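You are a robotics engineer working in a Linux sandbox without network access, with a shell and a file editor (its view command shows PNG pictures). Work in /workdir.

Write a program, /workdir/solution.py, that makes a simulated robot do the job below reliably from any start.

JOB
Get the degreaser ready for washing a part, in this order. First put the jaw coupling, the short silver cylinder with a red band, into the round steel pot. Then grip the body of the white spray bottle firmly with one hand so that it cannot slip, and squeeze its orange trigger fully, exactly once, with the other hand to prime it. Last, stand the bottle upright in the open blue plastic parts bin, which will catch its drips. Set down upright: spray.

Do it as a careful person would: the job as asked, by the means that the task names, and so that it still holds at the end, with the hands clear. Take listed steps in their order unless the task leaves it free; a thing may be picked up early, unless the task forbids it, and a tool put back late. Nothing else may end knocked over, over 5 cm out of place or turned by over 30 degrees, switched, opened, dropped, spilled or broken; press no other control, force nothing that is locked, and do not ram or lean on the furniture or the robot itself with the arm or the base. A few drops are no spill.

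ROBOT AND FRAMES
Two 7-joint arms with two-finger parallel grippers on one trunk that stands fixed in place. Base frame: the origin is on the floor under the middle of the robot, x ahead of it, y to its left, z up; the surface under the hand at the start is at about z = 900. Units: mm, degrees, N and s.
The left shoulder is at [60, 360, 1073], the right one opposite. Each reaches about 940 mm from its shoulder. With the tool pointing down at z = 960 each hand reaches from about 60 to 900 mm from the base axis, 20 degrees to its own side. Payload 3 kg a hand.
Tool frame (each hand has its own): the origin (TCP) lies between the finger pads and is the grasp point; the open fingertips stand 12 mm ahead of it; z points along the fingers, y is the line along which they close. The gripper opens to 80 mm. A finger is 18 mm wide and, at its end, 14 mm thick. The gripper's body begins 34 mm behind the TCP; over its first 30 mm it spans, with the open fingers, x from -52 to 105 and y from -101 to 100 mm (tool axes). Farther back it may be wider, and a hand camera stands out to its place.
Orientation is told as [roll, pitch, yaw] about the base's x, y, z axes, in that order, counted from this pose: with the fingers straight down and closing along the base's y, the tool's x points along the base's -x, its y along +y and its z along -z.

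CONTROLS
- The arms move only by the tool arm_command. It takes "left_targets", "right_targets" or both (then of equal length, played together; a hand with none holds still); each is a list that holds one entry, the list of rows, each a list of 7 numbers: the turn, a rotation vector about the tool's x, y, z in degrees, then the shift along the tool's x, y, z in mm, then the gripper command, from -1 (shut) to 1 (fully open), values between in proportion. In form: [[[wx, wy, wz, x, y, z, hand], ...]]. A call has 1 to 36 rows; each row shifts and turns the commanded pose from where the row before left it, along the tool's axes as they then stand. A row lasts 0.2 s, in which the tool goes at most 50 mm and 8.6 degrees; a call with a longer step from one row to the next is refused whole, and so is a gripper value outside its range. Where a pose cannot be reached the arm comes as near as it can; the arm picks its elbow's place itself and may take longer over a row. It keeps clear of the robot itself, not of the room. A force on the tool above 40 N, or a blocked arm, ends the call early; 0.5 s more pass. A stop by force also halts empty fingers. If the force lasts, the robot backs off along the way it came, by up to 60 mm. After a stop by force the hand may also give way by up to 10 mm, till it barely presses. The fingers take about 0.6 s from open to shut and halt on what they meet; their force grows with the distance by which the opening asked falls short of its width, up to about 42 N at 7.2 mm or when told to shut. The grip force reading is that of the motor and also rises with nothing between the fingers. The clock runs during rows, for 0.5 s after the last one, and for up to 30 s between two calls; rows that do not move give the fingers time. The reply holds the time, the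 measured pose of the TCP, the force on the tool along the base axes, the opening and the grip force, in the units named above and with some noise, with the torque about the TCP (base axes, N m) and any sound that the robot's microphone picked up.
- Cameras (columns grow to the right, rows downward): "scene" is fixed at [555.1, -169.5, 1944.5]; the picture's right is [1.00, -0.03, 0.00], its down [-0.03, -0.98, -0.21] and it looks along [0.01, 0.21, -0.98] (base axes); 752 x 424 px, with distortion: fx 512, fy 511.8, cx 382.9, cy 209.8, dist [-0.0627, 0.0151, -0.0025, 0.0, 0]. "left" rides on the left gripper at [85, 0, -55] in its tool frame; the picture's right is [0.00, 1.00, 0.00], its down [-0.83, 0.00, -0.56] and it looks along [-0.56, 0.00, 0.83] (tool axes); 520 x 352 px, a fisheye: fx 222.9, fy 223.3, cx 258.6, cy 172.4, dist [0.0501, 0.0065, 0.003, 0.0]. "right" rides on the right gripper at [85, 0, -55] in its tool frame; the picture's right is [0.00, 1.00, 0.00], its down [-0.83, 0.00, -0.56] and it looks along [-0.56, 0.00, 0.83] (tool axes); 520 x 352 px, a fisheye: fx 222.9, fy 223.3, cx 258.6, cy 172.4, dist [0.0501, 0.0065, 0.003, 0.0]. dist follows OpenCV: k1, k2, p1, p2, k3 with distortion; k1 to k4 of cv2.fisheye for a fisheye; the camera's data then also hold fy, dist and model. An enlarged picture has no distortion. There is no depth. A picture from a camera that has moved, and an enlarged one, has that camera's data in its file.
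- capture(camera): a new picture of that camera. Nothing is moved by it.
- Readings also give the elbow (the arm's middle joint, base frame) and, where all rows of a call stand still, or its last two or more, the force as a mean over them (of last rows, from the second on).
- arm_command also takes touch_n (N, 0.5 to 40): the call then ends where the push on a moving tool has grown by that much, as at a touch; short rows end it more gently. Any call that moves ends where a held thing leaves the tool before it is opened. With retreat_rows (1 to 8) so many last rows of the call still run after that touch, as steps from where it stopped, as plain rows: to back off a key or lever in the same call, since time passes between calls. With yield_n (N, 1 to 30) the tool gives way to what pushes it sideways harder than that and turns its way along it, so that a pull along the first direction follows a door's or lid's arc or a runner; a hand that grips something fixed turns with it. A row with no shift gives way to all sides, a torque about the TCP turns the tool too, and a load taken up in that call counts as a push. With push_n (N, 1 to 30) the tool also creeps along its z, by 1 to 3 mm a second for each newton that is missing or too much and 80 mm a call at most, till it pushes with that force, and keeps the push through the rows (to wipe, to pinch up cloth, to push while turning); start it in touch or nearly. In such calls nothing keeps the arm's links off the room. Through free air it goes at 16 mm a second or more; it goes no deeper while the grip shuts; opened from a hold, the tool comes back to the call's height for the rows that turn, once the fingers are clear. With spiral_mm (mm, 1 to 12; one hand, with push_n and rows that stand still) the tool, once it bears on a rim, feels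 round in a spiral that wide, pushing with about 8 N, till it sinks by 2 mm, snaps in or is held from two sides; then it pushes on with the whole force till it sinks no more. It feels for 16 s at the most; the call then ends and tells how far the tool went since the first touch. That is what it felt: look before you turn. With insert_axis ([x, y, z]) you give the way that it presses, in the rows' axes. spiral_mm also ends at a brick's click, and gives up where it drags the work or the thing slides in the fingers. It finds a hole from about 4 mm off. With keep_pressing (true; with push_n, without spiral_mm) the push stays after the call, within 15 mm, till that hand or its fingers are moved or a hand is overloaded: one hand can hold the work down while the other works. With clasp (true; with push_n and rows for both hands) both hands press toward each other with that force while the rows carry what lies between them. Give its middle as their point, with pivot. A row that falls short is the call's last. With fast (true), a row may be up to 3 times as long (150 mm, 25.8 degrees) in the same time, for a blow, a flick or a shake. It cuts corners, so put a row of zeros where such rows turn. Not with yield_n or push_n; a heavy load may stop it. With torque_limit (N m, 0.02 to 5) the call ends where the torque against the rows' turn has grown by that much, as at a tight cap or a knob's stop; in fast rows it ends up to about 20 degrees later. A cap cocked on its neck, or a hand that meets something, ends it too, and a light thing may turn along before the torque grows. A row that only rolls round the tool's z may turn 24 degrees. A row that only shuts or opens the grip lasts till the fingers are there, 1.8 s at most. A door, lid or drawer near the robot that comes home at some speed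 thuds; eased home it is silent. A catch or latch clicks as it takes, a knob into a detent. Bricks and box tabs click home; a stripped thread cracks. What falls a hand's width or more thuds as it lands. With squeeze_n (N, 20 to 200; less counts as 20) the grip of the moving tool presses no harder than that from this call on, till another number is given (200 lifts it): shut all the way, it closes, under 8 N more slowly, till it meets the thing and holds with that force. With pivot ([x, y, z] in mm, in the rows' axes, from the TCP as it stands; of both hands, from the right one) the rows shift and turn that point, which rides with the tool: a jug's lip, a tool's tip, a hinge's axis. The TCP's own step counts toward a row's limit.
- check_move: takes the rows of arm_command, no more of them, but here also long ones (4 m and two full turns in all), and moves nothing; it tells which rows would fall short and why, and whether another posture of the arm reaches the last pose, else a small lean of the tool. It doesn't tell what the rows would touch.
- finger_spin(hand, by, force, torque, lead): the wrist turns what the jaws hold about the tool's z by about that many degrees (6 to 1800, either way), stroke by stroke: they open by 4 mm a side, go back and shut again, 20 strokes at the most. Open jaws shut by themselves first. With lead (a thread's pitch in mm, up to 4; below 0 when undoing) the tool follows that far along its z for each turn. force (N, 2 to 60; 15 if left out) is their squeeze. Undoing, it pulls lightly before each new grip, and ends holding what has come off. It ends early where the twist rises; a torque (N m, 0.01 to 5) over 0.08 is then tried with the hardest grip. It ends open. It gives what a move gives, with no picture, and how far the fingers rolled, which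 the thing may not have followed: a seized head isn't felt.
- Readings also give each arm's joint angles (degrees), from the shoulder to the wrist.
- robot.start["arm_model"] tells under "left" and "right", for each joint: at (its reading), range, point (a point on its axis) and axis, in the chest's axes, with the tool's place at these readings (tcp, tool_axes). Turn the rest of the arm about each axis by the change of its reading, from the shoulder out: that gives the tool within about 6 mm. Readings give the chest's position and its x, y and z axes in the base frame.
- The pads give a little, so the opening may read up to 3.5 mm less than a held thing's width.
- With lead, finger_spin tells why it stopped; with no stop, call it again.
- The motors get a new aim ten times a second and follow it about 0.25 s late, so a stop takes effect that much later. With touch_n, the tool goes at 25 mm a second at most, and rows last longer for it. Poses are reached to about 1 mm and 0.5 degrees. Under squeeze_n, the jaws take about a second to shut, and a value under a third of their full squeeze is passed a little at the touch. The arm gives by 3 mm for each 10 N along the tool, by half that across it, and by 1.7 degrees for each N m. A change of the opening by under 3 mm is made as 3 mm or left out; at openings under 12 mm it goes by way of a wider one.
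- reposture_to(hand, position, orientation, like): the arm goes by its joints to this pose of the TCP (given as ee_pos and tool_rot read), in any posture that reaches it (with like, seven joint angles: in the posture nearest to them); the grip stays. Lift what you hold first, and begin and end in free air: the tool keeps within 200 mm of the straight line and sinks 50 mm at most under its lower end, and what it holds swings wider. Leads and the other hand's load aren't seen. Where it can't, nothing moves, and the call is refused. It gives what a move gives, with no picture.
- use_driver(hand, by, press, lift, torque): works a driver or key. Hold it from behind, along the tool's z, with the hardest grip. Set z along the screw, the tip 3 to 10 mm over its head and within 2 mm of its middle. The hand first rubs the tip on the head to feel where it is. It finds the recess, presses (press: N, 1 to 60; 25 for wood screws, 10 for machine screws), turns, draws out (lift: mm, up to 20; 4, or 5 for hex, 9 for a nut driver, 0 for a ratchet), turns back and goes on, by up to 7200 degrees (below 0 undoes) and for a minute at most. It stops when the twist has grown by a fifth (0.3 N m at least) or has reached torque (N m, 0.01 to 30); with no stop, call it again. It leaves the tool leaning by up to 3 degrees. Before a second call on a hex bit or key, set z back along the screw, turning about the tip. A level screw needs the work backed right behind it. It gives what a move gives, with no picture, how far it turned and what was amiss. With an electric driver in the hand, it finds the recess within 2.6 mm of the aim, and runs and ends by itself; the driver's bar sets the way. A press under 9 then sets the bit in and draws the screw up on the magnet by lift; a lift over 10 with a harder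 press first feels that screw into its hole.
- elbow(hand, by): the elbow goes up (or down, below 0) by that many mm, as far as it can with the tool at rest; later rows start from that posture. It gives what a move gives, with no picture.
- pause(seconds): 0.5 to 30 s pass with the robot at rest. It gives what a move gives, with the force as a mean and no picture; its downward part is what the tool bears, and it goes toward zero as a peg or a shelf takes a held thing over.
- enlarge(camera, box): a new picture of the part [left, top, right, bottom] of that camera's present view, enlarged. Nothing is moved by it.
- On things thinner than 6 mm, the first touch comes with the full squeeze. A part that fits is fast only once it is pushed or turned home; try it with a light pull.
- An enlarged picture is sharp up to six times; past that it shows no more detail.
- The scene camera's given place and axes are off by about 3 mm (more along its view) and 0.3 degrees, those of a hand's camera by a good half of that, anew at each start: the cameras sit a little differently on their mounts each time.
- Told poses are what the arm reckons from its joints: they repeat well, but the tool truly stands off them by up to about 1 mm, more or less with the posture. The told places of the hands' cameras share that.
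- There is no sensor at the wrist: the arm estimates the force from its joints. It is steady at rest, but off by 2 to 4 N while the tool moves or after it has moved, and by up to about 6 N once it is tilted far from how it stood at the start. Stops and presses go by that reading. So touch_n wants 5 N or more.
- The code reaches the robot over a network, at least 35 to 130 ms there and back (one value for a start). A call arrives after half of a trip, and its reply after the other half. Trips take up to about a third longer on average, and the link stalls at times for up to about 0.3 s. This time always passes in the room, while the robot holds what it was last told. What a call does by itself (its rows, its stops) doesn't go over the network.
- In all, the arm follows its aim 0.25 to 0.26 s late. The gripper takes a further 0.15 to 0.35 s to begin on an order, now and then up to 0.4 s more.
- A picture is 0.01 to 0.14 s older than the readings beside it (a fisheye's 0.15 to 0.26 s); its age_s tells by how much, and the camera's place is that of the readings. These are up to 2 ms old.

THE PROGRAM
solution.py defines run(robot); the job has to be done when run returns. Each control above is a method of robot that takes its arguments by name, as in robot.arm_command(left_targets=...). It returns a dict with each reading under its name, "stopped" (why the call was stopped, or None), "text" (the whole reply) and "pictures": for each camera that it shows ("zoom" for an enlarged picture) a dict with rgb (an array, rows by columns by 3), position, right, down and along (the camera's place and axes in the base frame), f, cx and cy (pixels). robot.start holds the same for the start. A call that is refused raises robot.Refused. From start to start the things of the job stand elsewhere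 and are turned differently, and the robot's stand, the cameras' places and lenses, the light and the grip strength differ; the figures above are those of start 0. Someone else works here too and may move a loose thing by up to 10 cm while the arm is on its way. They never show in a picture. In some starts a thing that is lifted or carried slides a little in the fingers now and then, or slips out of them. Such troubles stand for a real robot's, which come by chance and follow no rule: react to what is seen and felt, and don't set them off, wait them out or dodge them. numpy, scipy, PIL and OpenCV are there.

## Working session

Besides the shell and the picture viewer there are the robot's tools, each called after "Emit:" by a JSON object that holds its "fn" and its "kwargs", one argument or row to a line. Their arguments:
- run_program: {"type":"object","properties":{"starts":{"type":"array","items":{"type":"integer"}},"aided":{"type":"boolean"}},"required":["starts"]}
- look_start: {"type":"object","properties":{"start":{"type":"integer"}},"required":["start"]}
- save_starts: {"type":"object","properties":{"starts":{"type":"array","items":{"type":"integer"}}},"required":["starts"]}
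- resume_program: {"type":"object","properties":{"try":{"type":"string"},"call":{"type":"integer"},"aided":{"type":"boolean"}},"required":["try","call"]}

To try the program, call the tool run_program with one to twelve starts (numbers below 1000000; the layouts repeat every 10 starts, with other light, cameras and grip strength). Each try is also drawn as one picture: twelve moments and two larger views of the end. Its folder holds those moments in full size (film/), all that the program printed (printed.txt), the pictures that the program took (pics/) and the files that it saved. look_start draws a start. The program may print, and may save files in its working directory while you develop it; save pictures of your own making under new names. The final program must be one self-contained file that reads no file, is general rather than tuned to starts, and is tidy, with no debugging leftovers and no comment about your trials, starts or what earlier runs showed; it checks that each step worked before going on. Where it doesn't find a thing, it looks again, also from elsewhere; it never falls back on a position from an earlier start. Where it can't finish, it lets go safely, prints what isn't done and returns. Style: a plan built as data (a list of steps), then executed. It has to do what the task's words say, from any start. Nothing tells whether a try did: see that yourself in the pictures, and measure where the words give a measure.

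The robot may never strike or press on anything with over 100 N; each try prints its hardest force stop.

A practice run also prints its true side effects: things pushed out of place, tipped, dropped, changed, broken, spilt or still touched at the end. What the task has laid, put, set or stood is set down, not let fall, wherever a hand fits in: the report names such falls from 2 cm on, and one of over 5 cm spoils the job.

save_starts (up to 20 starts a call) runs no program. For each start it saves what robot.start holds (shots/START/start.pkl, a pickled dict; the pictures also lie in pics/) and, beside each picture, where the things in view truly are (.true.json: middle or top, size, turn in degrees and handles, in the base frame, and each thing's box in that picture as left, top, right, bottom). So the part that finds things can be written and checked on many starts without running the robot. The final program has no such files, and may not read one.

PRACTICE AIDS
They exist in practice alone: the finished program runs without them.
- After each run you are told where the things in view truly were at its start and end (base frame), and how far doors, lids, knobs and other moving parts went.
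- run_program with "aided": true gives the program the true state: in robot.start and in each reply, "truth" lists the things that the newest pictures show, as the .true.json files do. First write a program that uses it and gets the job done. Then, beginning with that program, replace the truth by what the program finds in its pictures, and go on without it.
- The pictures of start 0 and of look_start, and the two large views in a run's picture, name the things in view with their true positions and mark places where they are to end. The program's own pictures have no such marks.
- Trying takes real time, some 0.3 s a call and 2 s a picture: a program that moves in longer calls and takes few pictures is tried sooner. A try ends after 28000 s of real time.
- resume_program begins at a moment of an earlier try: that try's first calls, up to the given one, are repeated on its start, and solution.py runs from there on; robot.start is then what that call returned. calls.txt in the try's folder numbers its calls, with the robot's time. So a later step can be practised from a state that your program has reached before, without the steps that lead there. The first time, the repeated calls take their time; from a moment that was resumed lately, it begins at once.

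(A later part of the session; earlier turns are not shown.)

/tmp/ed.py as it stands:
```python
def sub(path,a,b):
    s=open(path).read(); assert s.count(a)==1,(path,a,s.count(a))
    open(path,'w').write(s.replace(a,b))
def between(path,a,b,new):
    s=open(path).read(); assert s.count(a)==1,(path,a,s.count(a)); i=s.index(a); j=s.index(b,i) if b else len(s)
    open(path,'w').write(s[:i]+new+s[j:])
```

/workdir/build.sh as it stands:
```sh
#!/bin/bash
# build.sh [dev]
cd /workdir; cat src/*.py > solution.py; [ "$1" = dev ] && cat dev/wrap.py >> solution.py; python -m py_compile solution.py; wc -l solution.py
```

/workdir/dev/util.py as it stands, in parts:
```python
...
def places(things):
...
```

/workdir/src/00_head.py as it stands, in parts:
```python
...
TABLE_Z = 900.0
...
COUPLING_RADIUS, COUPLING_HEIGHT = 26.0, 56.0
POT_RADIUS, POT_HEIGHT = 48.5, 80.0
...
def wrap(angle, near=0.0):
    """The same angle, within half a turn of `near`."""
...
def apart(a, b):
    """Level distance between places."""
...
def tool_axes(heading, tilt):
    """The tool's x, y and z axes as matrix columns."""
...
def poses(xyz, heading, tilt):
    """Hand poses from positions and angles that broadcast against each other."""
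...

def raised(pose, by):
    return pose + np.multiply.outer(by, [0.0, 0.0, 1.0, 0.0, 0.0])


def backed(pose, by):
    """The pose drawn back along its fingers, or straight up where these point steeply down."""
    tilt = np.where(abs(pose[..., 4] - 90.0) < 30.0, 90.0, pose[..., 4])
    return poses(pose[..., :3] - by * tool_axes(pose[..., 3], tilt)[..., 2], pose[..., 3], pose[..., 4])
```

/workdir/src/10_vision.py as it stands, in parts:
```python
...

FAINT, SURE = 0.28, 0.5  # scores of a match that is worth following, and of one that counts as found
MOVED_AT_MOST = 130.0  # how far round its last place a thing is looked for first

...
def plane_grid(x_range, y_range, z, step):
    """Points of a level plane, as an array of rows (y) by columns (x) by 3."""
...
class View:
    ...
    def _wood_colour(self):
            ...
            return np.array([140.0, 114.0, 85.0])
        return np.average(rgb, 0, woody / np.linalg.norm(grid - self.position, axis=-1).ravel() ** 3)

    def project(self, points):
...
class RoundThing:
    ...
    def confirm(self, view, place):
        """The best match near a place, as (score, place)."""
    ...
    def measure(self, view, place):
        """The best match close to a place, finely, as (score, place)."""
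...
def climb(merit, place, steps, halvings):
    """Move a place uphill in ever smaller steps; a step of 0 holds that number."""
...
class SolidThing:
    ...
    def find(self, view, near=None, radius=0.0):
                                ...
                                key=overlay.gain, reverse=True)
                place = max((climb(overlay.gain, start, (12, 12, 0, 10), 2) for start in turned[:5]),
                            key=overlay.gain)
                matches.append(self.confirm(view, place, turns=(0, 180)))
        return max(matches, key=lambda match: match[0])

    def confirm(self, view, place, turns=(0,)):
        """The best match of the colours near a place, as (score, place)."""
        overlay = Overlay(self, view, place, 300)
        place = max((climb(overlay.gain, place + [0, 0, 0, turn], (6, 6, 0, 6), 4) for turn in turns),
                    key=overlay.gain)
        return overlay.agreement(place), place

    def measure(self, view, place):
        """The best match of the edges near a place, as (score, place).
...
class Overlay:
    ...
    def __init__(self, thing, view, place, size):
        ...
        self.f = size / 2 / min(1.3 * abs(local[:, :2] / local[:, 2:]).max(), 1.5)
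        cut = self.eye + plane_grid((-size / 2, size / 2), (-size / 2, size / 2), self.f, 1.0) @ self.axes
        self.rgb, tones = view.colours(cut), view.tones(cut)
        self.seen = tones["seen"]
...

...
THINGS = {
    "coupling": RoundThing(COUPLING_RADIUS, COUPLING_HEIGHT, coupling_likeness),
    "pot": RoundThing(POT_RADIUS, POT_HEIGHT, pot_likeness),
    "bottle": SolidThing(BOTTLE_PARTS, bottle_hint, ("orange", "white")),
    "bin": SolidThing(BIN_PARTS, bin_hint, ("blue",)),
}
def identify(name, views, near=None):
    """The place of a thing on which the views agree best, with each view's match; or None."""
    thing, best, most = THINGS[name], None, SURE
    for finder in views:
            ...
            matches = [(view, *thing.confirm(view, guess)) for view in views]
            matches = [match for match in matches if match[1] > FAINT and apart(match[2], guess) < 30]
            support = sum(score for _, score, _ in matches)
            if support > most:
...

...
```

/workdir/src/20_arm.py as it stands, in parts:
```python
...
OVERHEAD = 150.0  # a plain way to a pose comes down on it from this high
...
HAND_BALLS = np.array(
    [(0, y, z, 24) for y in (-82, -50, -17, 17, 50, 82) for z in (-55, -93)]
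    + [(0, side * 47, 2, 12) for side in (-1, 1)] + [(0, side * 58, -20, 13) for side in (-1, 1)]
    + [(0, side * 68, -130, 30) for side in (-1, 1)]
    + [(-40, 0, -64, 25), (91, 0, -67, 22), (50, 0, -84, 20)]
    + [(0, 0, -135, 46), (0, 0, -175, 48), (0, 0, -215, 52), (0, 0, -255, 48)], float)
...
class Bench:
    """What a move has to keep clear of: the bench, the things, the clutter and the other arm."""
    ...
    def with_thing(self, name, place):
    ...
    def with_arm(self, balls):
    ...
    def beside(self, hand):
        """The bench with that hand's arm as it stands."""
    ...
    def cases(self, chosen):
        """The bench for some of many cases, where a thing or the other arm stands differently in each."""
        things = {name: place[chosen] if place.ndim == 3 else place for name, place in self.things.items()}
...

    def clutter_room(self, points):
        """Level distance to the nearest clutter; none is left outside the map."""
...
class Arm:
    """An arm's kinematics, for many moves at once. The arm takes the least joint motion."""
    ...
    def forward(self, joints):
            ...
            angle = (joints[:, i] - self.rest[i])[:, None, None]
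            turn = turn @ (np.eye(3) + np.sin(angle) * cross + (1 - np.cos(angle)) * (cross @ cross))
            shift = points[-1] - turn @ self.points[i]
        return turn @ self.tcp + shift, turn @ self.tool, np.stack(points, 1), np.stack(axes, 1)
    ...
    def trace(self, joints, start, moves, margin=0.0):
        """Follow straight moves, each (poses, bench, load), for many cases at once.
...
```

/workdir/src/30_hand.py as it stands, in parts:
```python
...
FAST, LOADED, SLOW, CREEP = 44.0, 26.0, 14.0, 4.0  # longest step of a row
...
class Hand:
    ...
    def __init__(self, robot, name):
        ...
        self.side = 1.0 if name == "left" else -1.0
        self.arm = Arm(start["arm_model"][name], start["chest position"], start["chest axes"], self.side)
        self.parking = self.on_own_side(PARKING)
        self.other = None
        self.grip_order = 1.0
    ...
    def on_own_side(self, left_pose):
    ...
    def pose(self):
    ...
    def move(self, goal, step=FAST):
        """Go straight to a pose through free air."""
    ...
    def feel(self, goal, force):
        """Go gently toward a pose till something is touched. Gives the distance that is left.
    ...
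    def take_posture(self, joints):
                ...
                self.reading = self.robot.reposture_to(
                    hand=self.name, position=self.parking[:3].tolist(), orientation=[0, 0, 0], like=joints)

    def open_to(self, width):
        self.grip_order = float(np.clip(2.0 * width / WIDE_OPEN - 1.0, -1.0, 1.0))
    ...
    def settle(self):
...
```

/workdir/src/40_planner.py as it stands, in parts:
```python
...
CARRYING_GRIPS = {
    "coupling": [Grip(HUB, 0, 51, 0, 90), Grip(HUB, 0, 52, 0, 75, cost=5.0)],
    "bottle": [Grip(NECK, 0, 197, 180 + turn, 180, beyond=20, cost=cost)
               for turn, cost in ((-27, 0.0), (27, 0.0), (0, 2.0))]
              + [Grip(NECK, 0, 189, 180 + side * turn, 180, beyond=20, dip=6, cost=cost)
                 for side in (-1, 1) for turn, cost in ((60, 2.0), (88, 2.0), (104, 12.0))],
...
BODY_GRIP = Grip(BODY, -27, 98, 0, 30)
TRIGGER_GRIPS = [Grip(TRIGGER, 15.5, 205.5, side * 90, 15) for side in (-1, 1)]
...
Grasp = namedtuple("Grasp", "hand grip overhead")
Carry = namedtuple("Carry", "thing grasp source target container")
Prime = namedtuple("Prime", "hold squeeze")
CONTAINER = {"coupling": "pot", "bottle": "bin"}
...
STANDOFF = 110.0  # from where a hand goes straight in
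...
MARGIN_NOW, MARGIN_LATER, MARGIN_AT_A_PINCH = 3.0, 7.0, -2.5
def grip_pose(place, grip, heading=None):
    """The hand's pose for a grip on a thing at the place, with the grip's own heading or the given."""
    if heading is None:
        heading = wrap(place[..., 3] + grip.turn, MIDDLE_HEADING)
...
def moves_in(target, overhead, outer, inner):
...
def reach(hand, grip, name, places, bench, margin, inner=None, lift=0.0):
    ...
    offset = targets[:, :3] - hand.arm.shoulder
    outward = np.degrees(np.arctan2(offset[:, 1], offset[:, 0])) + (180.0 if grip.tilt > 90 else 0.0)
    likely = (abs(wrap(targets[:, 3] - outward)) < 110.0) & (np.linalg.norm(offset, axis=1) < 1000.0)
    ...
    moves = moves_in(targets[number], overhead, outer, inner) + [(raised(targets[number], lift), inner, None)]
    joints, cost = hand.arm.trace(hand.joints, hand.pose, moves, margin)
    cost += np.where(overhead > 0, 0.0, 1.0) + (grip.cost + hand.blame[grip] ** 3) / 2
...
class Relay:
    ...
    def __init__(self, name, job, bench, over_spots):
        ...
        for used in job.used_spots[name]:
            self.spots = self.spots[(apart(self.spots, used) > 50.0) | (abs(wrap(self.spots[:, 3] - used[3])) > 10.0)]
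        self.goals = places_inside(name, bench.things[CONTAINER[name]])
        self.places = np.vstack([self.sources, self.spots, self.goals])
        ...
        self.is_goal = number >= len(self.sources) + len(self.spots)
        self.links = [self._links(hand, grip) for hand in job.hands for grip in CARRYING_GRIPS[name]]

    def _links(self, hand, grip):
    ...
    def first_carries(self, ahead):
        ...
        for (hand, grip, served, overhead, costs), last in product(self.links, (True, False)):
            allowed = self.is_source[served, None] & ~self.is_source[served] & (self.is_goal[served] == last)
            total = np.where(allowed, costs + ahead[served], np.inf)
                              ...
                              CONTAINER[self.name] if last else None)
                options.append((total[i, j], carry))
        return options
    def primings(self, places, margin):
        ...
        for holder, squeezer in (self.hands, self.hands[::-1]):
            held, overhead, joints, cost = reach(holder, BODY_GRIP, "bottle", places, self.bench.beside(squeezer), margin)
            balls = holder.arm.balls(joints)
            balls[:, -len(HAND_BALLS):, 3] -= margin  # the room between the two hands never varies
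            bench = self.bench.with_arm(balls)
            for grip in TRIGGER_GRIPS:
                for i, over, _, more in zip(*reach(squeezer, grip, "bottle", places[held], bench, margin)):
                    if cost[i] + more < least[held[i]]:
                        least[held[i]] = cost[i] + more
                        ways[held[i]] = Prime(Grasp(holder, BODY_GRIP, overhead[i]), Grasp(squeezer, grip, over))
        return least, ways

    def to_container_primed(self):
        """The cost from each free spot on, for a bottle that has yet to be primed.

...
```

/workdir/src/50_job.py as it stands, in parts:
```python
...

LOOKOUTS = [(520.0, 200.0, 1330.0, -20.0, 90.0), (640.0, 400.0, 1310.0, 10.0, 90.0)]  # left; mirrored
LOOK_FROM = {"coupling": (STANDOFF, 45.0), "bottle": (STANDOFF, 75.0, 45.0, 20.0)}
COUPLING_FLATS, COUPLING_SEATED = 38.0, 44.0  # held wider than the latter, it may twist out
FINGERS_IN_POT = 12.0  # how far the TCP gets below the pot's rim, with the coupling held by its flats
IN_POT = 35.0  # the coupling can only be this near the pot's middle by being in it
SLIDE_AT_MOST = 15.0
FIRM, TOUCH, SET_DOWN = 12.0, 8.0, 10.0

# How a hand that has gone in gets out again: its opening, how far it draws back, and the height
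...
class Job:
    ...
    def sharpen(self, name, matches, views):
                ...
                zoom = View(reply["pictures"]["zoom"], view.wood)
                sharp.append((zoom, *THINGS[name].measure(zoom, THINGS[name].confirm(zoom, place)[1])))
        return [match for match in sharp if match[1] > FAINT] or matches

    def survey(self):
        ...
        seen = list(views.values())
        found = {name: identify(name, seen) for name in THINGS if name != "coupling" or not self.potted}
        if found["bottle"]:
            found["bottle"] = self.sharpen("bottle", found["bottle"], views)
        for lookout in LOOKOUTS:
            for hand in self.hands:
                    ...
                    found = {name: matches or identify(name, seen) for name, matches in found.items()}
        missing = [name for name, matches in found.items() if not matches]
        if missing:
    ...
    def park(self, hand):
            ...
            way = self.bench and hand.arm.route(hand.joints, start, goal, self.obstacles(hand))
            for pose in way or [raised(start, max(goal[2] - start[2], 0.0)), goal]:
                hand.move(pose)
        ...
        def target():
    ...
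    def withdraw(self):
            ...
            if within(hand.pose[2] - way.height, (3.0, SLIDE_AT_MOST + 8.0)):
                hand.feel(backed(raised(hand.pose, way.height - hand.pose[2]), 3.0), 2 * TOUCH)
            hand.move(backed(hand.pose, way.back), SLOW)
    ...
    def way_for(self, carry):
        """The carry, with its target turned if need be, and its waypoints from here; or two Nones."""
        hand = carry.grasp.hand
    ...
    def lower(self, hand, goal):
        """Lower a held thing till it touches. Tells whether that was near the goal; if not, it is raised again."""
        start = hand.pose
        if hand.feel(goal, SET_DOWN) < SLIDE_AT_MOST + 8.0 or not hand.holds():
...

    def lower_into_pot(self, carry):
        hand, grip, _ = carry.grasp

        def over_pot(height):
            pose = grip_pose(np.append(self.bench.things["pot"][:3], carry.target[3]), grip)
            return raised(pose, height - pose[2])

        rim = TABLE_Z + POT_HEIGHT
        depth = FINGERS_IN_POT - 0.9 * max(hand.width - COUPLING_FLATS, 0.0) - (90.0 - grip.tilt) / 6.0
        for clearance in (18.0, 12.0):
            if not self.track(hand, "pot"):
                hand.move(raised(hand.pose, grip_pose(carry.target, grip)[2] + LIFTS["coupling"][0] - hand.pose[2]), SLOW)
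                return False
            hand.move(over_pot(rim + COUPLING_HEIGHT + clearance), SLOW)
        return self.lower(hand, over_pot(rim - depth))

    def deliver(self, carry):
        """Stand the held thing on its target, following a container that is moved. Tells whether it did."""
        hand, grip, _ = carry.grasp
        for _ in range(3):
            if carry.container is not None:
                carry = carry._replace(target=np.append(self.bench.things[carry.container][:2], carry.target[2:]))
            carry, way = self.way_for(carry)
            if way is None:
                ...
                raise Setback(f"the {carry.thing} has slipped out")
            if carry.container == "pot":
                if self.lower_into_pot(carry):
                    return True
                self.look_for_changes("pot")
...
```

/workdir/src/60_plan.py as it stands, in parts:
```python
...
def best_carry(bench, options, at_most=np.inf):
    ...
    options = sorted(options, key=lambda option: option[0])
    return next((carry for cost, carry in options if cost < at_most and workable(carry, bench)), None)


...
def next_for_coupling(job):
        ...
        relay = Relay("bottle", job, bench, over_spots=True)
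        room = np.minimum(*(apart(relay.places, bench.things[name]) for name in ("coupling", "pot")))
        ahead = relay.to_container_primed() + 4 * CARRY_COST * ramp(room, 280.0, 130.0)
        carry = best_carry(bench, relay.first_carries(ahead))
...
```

```bash
cd /workdir; rm -rf src_v2; cp -r src src_v2; cat > /tmp/e5.py <<'EOF'
exec(open('/tmp/ed.py').read())
H,V,A,D,P,J,L=['src/'+f for f in ('00_head.py','10_vision.py','20_arm.py','30_hand.py','40_planner.py','50_job.py','60_plan.py')]
sub(H,'''    tilt = np.where(abs(pose[..., 4] - 90.0) < 30.0, 90.0, pose[..., 4])
    return poses(pose[..., :3] - by * tool_axes(pose[..., 3], tilt)[..., 2], pose[..., 3], pose[..., 4])
''','''    heading, tilt = pose[..., 3], pose[..., 4]
    fingers = tool_axes(heading, np.where(abs(tilt - 90.0) < 30.0, 90.0, tilt))[..., 2]
    return poses(pose[..., :3] - by * fingers, heading, tilt)
''')
sub(H,'''def raised(pose, by):
''','''def raised(pose, by):
    """The pose lifted by a height, or by each of several."""
''')
sub(H,'''def backed(pose, by):''','''def at_height(pose, z):
    return raised(pose, z - pose[2])


def backed(pose, by):''')
sub(V,'''FAINT, SURE = 0.28, 0.5  # scores of a match that is worth following, and of one that counts as found
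''','''FAINT, SURE = 0.28, 0.5  # scores of a match that is worth following, and of one that is a find
''')
sub(V,'''        return np.average(rgb, 0, woody / np.linalg.norm(grid - self.position, axis=-1).ravel() ** 3)
''','''        distances = np.linalg.norm(grid - self.position, axis=-1).ravel()
        return np.average(rgb, 0, woody / distances ** 3)
''')
sub(V,'''                place = max((climb(overlay.gain, start, (12, 12, 0, 10), 2) for start in turned[:5]),
                            key=overlay.gain)
                matches.append(self.confirm(view, place, turns=(0, 180)))
''','''                climbed = [climb(overlay.gain, start, (12, 12, 0, 10), 2) for start in turned[:5]]
                matches.append(self.confirm(view, max(climbed, key=overlay.gain), turns=(0, 180)))
''')
sub(V,'''        place = max((climb(overlay.gain, place + [0, 0, 0, turn], (6, 6, 0, 6), 4) for turn in turns),
                    key=overlay.gain)
''','''        climbed = [climb(overlay.gain, place + [0, 0, 0, turn], (6, 6, 0, 6), 4) for turn in turns]
        place = max(climbed, key=overlay.gain)
''')
sub(V,'''        cut = self.eye + plane_grid((-size / 2, size / 2), (-size / 2, size / 2), self.f, 1.0) @ self.axes
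''','''        span = (-size / 2, size / 2)
        cut = self.eye + plane_grid(span, span, self.f, 1.0) @ self.axes
''')
sub(V,'''            matches = [match for match in matches if match[1] > FAINT and apart(match[2], guess) < 30]
''','''            matches = [(view, score, place) for view, score, place in matches
                       if score > FAINT and apart(place, guess) < 30.0]
''')
sub(V,'''    """The place of a thing on which the views agree best, with each view's match; or None."""
''','''    """The matches (view, score, place) of a thing on which the views agree best; or None."""
''')
between(A,'''        """The bench for some of many cases''','''    def clutter_room''','''        """The bench for some of many cases, which differ in a thing's place or in the other arm."""
        things = {name: place[chosen] if place.ndim == 3 else place
                  for name, place in self.things.items()}
        arm_balls = self.arm_balls[chosen] if np.ndim(self.arm_balls) == 3 else self.arm_balls
        return Bench(things, self.room, arm_balls)

''')
sub(A,'''            turn = turn @ (np.eye(3) + np.sin(angle) * cross + (1 - np.cos(angle)) * (cross @ cross))
''','''            turn = turn @ (np.eye(3) + np.sin(angle) * cross + (1 - np.cos(angle)) * cross @ cross)
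''')
sub(D,'''        self.arm = Arm(start["arm_model"][name], start["chest position"], start["chest axes"], self.side)
''','''        self.arm = Arm(start["arm_model"][name], start["chest position"], start["chest axes"],
                       self.side)
''')
sub(D,'''                    hand=self.name, position=self.parking[:3].tolist(), orientation=[0, 0, 0], like=joints)
''','''                    hand=self.name, position=self.parking[:3].tolist(), orientation=[0, 0, 0],
                    like=joints)
''')
sub(P,'''    """The hand's pose for a grip on a thing at the place, with the grip's own heading or the given."""
''','''    """The hand's pose for a grip on a thing at the place; a given heading replaces the grip's."""
''')
between(P,'''    outward = np.degrees(np.arctan2''','''    joints, cost = hand.arm.trace(hand.joints, hand.pose, moves, margin)''','''    outward = np.degrees(np.arctan2(offset[:, 1], offset[:, 0])) + 180.0 * (grip.tilt > 90)
    likely = np.flatnonzero((abs(wrap(targets[:, 3] - outward)) < 110.0)
                            & (np.linalg.norm(offset, axis=1) < 1000.0))
    overheads = [OVERHEAD] if margin >= MARGIN_LATER else [OVERHEAD, 0.0]
    number, overhead = np.tile(likely, len(overheads)), np.repeat(overheads, len(likely))
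    outer = bench.with_thing(name, places[:, None]).cases(number)
    inner = (inner or bench).cases(number)
    moves = moves_in(targets[number], overhead, outer, inner)
    moves.append((raised(targets[number], lift), inner, None))
''')
sub(P,'''            self.spots = self.spots[(apart(self.spots, used) > 50.0) | (abs(wrap(self.spots[:, 3] - used[3])) > 10.0)]
''','''            alike = (apart(self.spots, used) < 50.0) & (abs(wrap(self.spots[:, 3] - used[3])) < 10.0)
            self.spots = self.spots[~alike]
''')
sub(P,'''        self.links = [self._links(hand, grip) for hand in job.hands for grip in CARRYING_GRIPS[name]]
''','''        self.links = [self._links(*way) for way in product(job.hands, CARRYING_GRIPS[name])]
''')
between(P,'''            allowed = self.is_source''','''                options.append((total''','''            ends = ~self.is_source[served] & (self.is_goal[served] == last)
            total = np.where(self.is_source[served, None] & ends, costs + ahead[served], np.inf)
            for best in np.argsort(total, axis=None)[:3]:
                i, j = np.unravel_index(best, total.shape)
                carry = Carry(self.name, Grasp(hand, grip, overhead[i]), self.places[served[i]],
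                              self.places[served[j]], CONTAINER[self.name] if last else None)
''')
between(P,'''            held, overhead, joints, cost = reach(holder''','''        return least, ways''','''            held, overhead, joints, cost = reach(holder, BODY_GRIP, "bottle", places,
                                                 self.bench.beside(squeezer), margin)
            balls = holder.arm.balls(joints)
            balls[:, -len(HAND_BALLS):, 3] -= margin  # the room between the two hands never varies
            bench = self.bench.with_arm(balls)
            for grip in TRIGGER_GRIPS:
                squeezes = reach(squeezer, grip, "bottle", places[held], bench, margin)
                for i, over, _, more in zip(*squeezes):
                    if cost[i] + more < least[held[i]]:
                        least[held[i]] = cost[i] + more
                        ways[held[i]] = Prime(Grasp(holder, BODY_GRIP, overhead[i]),
                                              Grasp(squeezer, grip, over))
''')
sub(J,'''LOOKOUTS = [(520.0, 200.0, 1330.0, -20.0, 90.0), (640.0, 400.0, 1310.0, 10.0, 90.0)]  # left; mirrored
LOOK_FROM = {"coupling": (STANDOFF, 45.0), "bottle": (STANDOFF, 75.0, 45.0, 20.0)}
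''','''# Poses from which the left hand looks for what is missing; mirrored for the right
LOOKOUTS = [(520.0, 200.0, 1330.0, -20.0, 90.0), (640.0, 400.0, 1310.0, 10.0, 90.0)]
LOOK_FROM = {"coupling": (STANDOFF, 45.0), "bottle": (STANDOFF, 75.0, 45.0, 20.0)}  # on the way in
''')
sub(J,'''  # how far the TCP gets below the pot's rim, with the coupling held by its flats''','''  # how far the TCP gets below the rim, with the coupling held by its flats''')
sub(J,'''SLIDE_AT_MOST = 15.0
FIRM, TOUCH, SET_DOWN = 12.0, 8.0, 10.0
''','''SLIDE_AT_MOST = 15.0  # how much lower than it was gripped a thing may hang
FIRM, TOUCH, SET_DOWN = 12.0, 8.0, 10.0  # forces
''')
sub(J,'''                sharp.append((zoom, *THINGS[name].measure(zoom, THINGS[name].confirm(zoom, place)[1])))
''','''                _, place = THINGS[name].confirm(zoom, place)
                sharp.append((zoom, *THINGS[name].measure(zoom, place)))
''')
sub(J,'''        found = {name: identify(name, seen) for name in THINGS if name != "coupling" or not self.potted}
''','''        wanted = [name for name in THINGS if name != "coupling" or not self.potted]
        found = {name: identify(name, seen) for name in wanted}
''')
between(J,'''        for lookout in LOOKOUTS:''','''        missing = [''','''        for lookout, hand in product(LOOKOUTS, self.hands):
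            if not all(found.values()):
                hand.move(hand.on_own_side(lookout))
                hand.settle()
                seen.append(self.view(hand.name))
                hand.move(hand.parking)
                found = {name: matches or identify(name, seen) for name, matches in found.items()}
''')
sub(J,'''        """The carry, with its target turned if need be, and its waypoints from here; or two Nones."""''','''        """The carry, its target turned if need be, and its waypoints from here; or two Nones."""''')
sub(J,'''        """Lower a held thing till it touches. Tells whether that was near the goal; if not, it is raised again."""
''','''        """Lower a held thing till it touches. If that isn't near the goal, raise it again.

        Tells whether it stays down.
        """
''')
between(J,'''    def lower_into_pot''','''    def deliver''','''    def lower_into_pot(self, carry):
        """Centre the coupling over the pot by sight and lower it. Tells whether it stays down."""
        hand, grip, _ = carry.grasp

        def over_pot(z):
            place = np.append(self.bench.things["pot"][:3], carry.target[3])
            return at_height(grip_pose(place, grip), z)

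        rim, start = TABLE_Z + POT_HEIGHT, hand.pose
        for clearance in (18.0, 12.0):
            if not self.track(hand, "pot"):
                hand.move(at_height(hand.pose, start[2]), SLOW)
                return False
            hand.move(over_pot(rim + COUPLING_HEIGHT + clearance), SLOW)
        wider, lean = max(hand.width - COUPLING_FLATS, 0.0), 90.0 - grip.tilt
        return self.lower(hand, over_pot(rim - FINGERS_IN_POT + 0.9 * wider + lean / 6.0))

''')
sub(J,'''        """Stand the held thing on its target, following a container that is moved. Tells whether it did."""
''','''        """Stand the held thing on its target, also if that is moved. Tells whether it did."""
''')
sub(J,'''                carry = carry._replace(target=np.append(self.bench.things[carry.container][:2], carry.target[2:]))
''','''                middle = self.bench.things[carry.container][:2]
                carry = carry._replace(target=np.append(middle, carry.target[2:]))
''')
sub(J,'''        if carry.container == "pot":
            self.potted = self.track(hand, "pot") and apart(self.bench.things["pot"], self.bench.things[name]) < IN_POT
''','''        if carry.container == "pot" and self.track(hand, "pot"):
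            self.potted = apart(self.bench.things["pot"], self.bench.things[name]) < IN_POT
''')
sub(J,'''                hand.feel(backed(raised(hand.pose, way.height - hand.pose[2]), 3.0), 2 * TOUCH)''','''                hand.feel(backed(at_height(hand.pose, way.height), 3.0), 2 * TOUCH)''')
sub(J,'''[raised(start, max(goal[2] - start[2], 0.0)), goal]''','''[at_height(start, max(start[2], goal[2])), goal]''')
sub(L,'''    return next((carry for cost, carry in options if cost < at_most and workable(carry, bench)), None)
''','''    fair = (carry for cost, carry in options if cost < at_most)
    return next((carry for carry in fair if workable(carry, bench)), None)
''')
sub(L,'''        room = np.minimum(*(apart(relay.places, bench.things[name]) for name in ("coupling", "pot")))
''','''        room = np.minimum(apart(relay.places, bench.things["coupling"]),
                          apart(relay.places, bench.things["pot"]))
''')
EOF
python /tmp/e5.py; awk 'length>100 {print FILENAME":"FNR": "length": "$0}' src/*.py; ./build.sh dev; sed -n '/^class Job/,$p' src/50_job.py
```

```text
src/40_planner.py:154: 101:             alike = (apart(self.spots, used) < 50.0) & (abs(wrap(self.spots[:, 3] - used[3])) < 10.0)
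1591 solution.py
class Job:
    """The robot's hands, what it knows of the bench, and its skills."""

    def __init__(self, robot):
        self.robot = robot
        self.hands = [Hand(robot, "left"), Hand(robot, "right")]
        self.hands[0].other, self.hands[1].other = self.hands[::-1]
        self.postures = deque(PARKED_POSTURES)
        self.bench = None
        self.potted = self.squeezed = self.primed = False
        self.exits = {}  # of the hands that have gone in to a thing, in the order of going in
        self.tried = []  # the grasps of the present action
        self.load = None  # the carry that is under way
        self.used_spots = {name: [] for name in CONTAINER}

    # ---- Looking ----

    def view(self, camera):
        return View(self.robot.capture(camera=camera)["pictures"][camera])

    def all_views(self):
        self.hands[0].settle()
        return {camera: self.view(camera) for camera in ("scene", "left", "right")}

    def sharpen(self, name, matches, views):
        """Measure a thing again in enlarged pictures."""
        cameras, sharp = {view: camera for camera, view in views.items()}, []
        for view, _, place in (match for match in matches if match[0] in cameras):
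            pixels = view.project(placed(THINGS[name].outline, place))
            middle, half = (pixels.min(0) + pixels.max(0)) / 2, 0.7 * np.ptp(pixels, axis=0).max()
            box = np.clip([middle - half, middle + half], 0, view.rgb.shape[1::-1]).astype(int)
            if np.ptp(box, axis=0).min() > 20:
                reply = self.robot.enlarge(camera=cameras[view], box=box.ravel().tolist())
                zoom = View(reply["pictures"]["zoom"], view.wood)
                _, place = THINGS[name].confirm(zoom, place)
                sharp.append((zoom, *THINGS[name].measure(zoom, place)))
        return [match for match in sharp if match[1] > FAINT] or matches

    def survey(self):
        """Take both hands out of the way and find the things and the free room."""
        self.tried = []
        for hand in self.hands:
            self.park(hand)
        views = self.all_views()
        seen = list(views.values())
        wanted = [name for name in THINGS if name != "coupling" or not self.potted]
        found = {name: identify(name, seen) for name in wanted}
        if found["bottle"]:
            found["bottle"] = self.sharpen("bottle", found["bottle"], views)
        for lookout, hand in product(LOOKOUTS, self.hands):
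            if not all(found.values()):
                hand.move(hand.on_own_side(lookout))
                hand.settle()
                seen.append(self.view(hand.name))
                hand.move(hand.parking)
                found = {name: matches or identify(name, seen) for name, matches in found.items()}
        missing = [name for name, matches in found.items() if not matches]
        if missing:
            raise Setback("not found: " + ", ".join(missing))
        places = {name: mean_place(matches) for name, matches in found.items()}
        if "coupling" in places and apart(places["coupling"], places["pot"]) < IN_POT:
            self.potted = True
            del places["coupling"]
        self.bench = Bench.mapped(places, seen)

    def look_for_changes(self, *names):
        """Look round the things' last places without moving. Tells whether any has been moved."""
        views, moved = list(self.all_views().values()), False
        for name in names:
            last = self.bench.things[name]
            matches = identify(name, views, last)
            if matches and apart(mean_place(matches), last) > 20.0:
                self.bench.things[name], moved = mean_place(matches), True
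        return moved

    def sight(self, hand, name):
        """A thing's place as the hand's camera shows it; None if it isn't near its last place."""
        hand.settle()
        view, thing, last = self.view(hand.name), THINGS[name], self.bench.things[name]
        if self.load is not None:
            held = held_place(hand.pose, self.load.grasp.grip)
            view.blank_out(placed(THINGS[self.load.thing].outline, held - [0.0, 0.0, 6.0, 0.0]))
        score, place = thing.measure(view, last)
        if score < FAINT:
            score, place = thing.measure(view, thing.confirm(view, last)[1])
        return place if score >= FAINT else None

    def track(self, hand, name):
        """Measure a thing's place again. Tells whether it is still there."""
        place = self.sight(hand, name)
        if place is not None:
            self.bench.things[name] = place
        return place is not None

    # ---- Going about ----

    def obstacles(self, hand):
        return self.bench.beside(hand.other)

    def park(self, hand):
        start, goal = hand.pose, hand.parking
        if np.linalg.norm(goal - start) > 15.0:
            way = self.bench and hand.arm.route(hand.joints, start, goal, self.obstacles(hand))
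            for pose in way or [at_height(start, max(start[2], goal[2])), goal]:
                hand.move(pose)
        hand.take_posture(self.postures[0])

    def reach_for(self, grasp, name, planned):
        """Bring open fingers round a thing, looking at it again and again on the way in."""
        hand, grip, overhead = grasp
        heading = grip_pose(planned, grip)[3]
        self.tried.append(grasp)

        def target():
            return raised(grip_pose(self.bench.things[name], grip, heading), -grip.dip)

        obstacles = self.obstacles(hand)
        moves = moves_in(raised(target(), grip.dip), overhead, obstacles, obstacles.without(name))
        if np.isinf(hand.arm.trace(hand.joints, hand.pose, moves, MARGIN_AT_A_PINCH)[1][0]):
            raise DeadEnd(f"no clear way to the {name}")
        hand.open_to(grip.part.entry)
        hand.move(moves[0][0])
        for standoff in LOOK_FROM[name]:
            self.exits[hand] = Exit(grip.part.entry, STANDOFF - standoff)
            hand.move(backed(target(), standoff), LOADED if standoff == STANDOFF else SLOW)
            if not self.track(hand, name):
                raise Setback(f"the {name} is no longer where it was")
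            if name == "bottle" and abs(wrap(self.bench.things[name][3] - planned[3])) > 15.0:
                raise Setback("the bottle has been turned")
        self.exits[hand] = Exit(grip.part.entry)
        if hand.feel(target(), TOUCH) > 4.0:
            raise Setback(f"touched something on the way to the {grip.part.name}")
        place = self.sight(hand, name)
        if place is not None and apart(place, self.bench.things[name]) > 12.0:
            raise Setback(f"the {name} has shifted")
        self.exits[hand] = Exit(grip.part.entry, height=hand.pose[2])
        hand.move(raised(hand.pose, grip.dip), CREEP)

    def withdraw(self):
        """Set down whatever is carried, let go, and draw the hands back, the last one first."""
        load, self.load = self.load, None
        if load is not None:
            hand = load.grasp.hand
            hand.settle()
            if hand.holds():
                hand.feel(raised(hand.pose, -300.0), SET_DOWN)
        while self.exits:
            hand, way = self.exits.popitem()
            hand.open_to(way.opening)
            if within(hand.pose[2] - way.height, (3.0, SLIDE_AT_MOST + 8.0)):
                hand.feel(backed(at_height(hand.pose, way.height), 3.0), 2 * TOUCH)
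            hand.move(backed(hand.pose, way.back), SLOW)
            if self.exits:
                self.park(hand)

    # ---- Carrying ----

    def seat_coupling(self, hand):
        """While the coupling sits badly in the fingers, turn it on the spot and grip it afresh."""
        start, turns = hand.pose, np.array([40.0, -40.0, 25.0, -25.0, 12.0, -12.0])
        turned = start + np.outer(turns, [0, 0, 0, 1, 0])
        moves = [(turned, self.obstacles(hand).without("coupling"), None)]
        cost = hand.arm.trace(hand.joints, start, moves)[1] - abs(turns) / 5.0
        for _ in range(4):
            if hand.width > COUPLING_SEATED and np.isfinite(cost.min()):
                hand.move(turned[np.argmin(cost)], LOADED)
                hand.open_to(76.0)
                hand.move(start, LOADED)
                hand.shut()

    def way_for(self, carry):
        """The carry, its target turned if need be, and its waypoints from here; or two Nones."""
        hand = carry.grasp.hand
        for margin, turn in product((0.0, MARGIN_AT_A_PINCH), (0.0, 20.0, -20.0)):
            turned = carry._replace(target=carry.target + [0.0, 0.0, 0.0, turn])
            way = way_over(turned, hand.joints, hand.pose, self.obstacles(hand), margin)
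            if way is not None:
                return turned, way
        return None, None

    def lower(self, hand, goal):
        """Lower a held thing till it touches. If that isn't near the goal, raise it again.

        Tells whether it stays down.
        """
        start = hand.pose
        if hand.feel(goal, SET_DOWN) < SLIDE_AT_MOST + 8.0 or not hand.holds():
            return True
        hand.move(start, SLOW)
        return False

    def lower_into_pot(self, carry):
        """Centre the coupling over the pot by sight and lower it. Tells whether it stays down."""
        hand, grip, _ = carry.grasp

        def over_pot(z):
            place = np.append(self.bench.things["pot"][:3], carry.target[3])
            return at_height(grip_pose(place, grip), z)

        rim, start = TABLE_Z + POT_HEIGHT, hand.pose
        for clearance in (18.0, 12.0):
            if not self.track(hand, "pot"):
                hand.move(at_height(hand.pose, start[2]), SLOW)
                return False
            hand.move(over_pot(rim + COUPLING_HEIGHT + clearance), SLOW)
        wider, lean = max(hand.width - COUPLING_FLATS, 0.0), 90.0 - grip.tilt
        return self.lower(hand, over_pot(rim - FINGERS_IN_POT + 0.9 * wider + lean / 6.0))

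    def deliver(self, carry):
        """Stand the held thing on its target, also if that is moved. Tells whether it did."""
        hand, grip, _ = carry.grasp
        for _ in range(3):
            if carry.container is not None:
                middle = self.bench.things[carry.container][:2]
                carry = carry._replace(target=np.append(middle, carry.target[2:]))
            carry, way = self.way_for(carry)
            if way is None:
                return False
            for pose in way:
                hand.move(pose, SLOW if pose is way[0] else LOADED)
            if not hand.holds():
                raise Setback(f"the {carry.thing} has slipped out")
            if carry.container == "pot":
                if self.lower_into_pot(carry):
                    return True
                self.look_for_changes("pot")
            elif carry.container is None or not self.look_for_changes("bin"):
                down = grip_pose(carry.target, grip)
                if grip.part is NECK:
                    self.exits[hand] = Exit(NECK.loose, height=down[2] - grip.dip)
                if self.lower(hand, raised(down, -8.0)):
                    return True
        return False

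    def carry(self, carry):
        (hand, grip, _), name = carry.grasp, carry.thing
        self.reach_for(carry.grasp, name, carry.source)
        hand.shut()
        if name == "coupling":
            self.seat_coupling(hand)
        if not within(hand.width, grip.part.widths):
            raise Setback(f"the {grip.part.name} isn't between the fingers")
        source = np.append(self.bench.things[name][:3], carry.source[3])
        if self.way_for(carry)[1] is None:
            raise DeadEnd(f"no clear way on with the {name}")
        self.load, self.exits[hand] = carry, Exit(max(grip.part.loose, hand.width + 4.0))
        if not self.deliver(carry):
            self.deliver(carry._replace(target=source, container=None))
            raise Setback(f"the {name} couldn't be set down where it was meant to go")
        if not hand.holds():
            raise Setback(f"the {name} has slipped out")
        self.load = None
        if carry.container is None:
            self.used_spots[name].append(carry.target)
        self.bench.things[name] = held_place(hand.pose, grip)
        self.bench.things[name][2] = carry.target[2]
        self.withdraw()
        if not self.track(hand, name):
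            raise Setback(f"the {name} doesn't stand where it was set down")
        if carry.container == "pot" and self.track(hand, "pot"):
            self.potted = apart(self.bench.things["pot"], self.bench.things[name]) < IN_POT

    # ---- Priming ----

    def prime(self, way):
        holder, squeezer = way.hold.hand, way.squeeze.hand
        planned = self.bench.things["bottle"]
        self.reach_for(way.hold, "bottle", planned)
        if not within(holder.shut(), BODY.widths) or holder.squeeze < FIRM:
            raise Setback("the bottle's body isn't held firmly")
        self.reach_for(way.squeeze, "bottle", planned)
        holder.settle()
        if not within(holder.width, BODY.widths) or holder.squeeze < FIRM:
            raise Setback("the bottle's body is no longer held firmly")
        middle = squeezer.pose
        drawn = way.squeeze.grip._replace(u=12.5)
        squeezer.move(grip_pose(self.bench.things["bottle"], drawn, middle[3]), CREEP)
        self.squeezed = True
        if squeezer.shut() > TRIGGER.widths[1]:
            squeezer.shut()
        self.primed = within(squeezer.width, TRIGGER.widths)
        self.squeezed = squeezer.width >= TRIGGER.widths[0]
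        squeezer.open_to(WIDE_OPEN)
        squeezer.move(middle, CREEP)
        self.withdraw()
```

```bash
cd /workdir; python - <<'EOF'
exec(open('/tmp/ed.py').read())
sub('src/40_planner.py','''            alike = (apart(self.spots, used) < 50.0) & (abs(wrap(self.spots[:, 3] - used[3])) < 10.0)
            self.spots = self.spots[~alike]
''','''            turned = abs(wrap(self.spots[:, 3] - used[3]))
            self.spots = self.spots[(apart(self.spots, used) > 50.0) | (turned > 10.0)]
''')
EOF
for f in runs/01[6-9]*/log.txt runs/02*/log.txt; do grep -A1 "heard: click" $f | grep shut | awk -v f=$(echo $f | cut -d/ -f2) '{print $NF, $(NF-1), f}'; done | sort -n | awk '{printf "%s/%s(%s) ",$1,$2,substr($3,10)}'
```

```text
23.0/51.2(64) 24.2/50.4(58) 28.6/50.8(35) 28.7/51.2(59) 28.7/51.3(54) 28.9/51.2(63) 29.2/51.3(54) 29.9/51.5(69) 30.3/51.1(57) 30.6/51.4(56) 30.9/51.1(56) 33.0/51.1(68) 34.2/51.1(32) 35.0/51.3(53) 35.1/51.3(33) 35.5/51.3(30) 35.8/52.2(60) 36.5/50.7(65) 36.6/51.5(52) 37.1/51.3(52) 37.4/51.4(39) 37.6/51.1(39) 37.8/52.1(67) 37.9/50.8(34) 38.1/51.1(34) 39.3/51.3(50) 39.4/51.5(36) 39.9/50.8(55) 42.1/50.9(61) 42.3/51.1(38) 42.4/51.9(51) 43.0/50.8(22) 43.7/50.7(26) 44.5/51.2(31) 45.2/50.6(37) 
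```

```bash
cd /workdir; ./build.sh dev
```

```text
1591 solution.py
```

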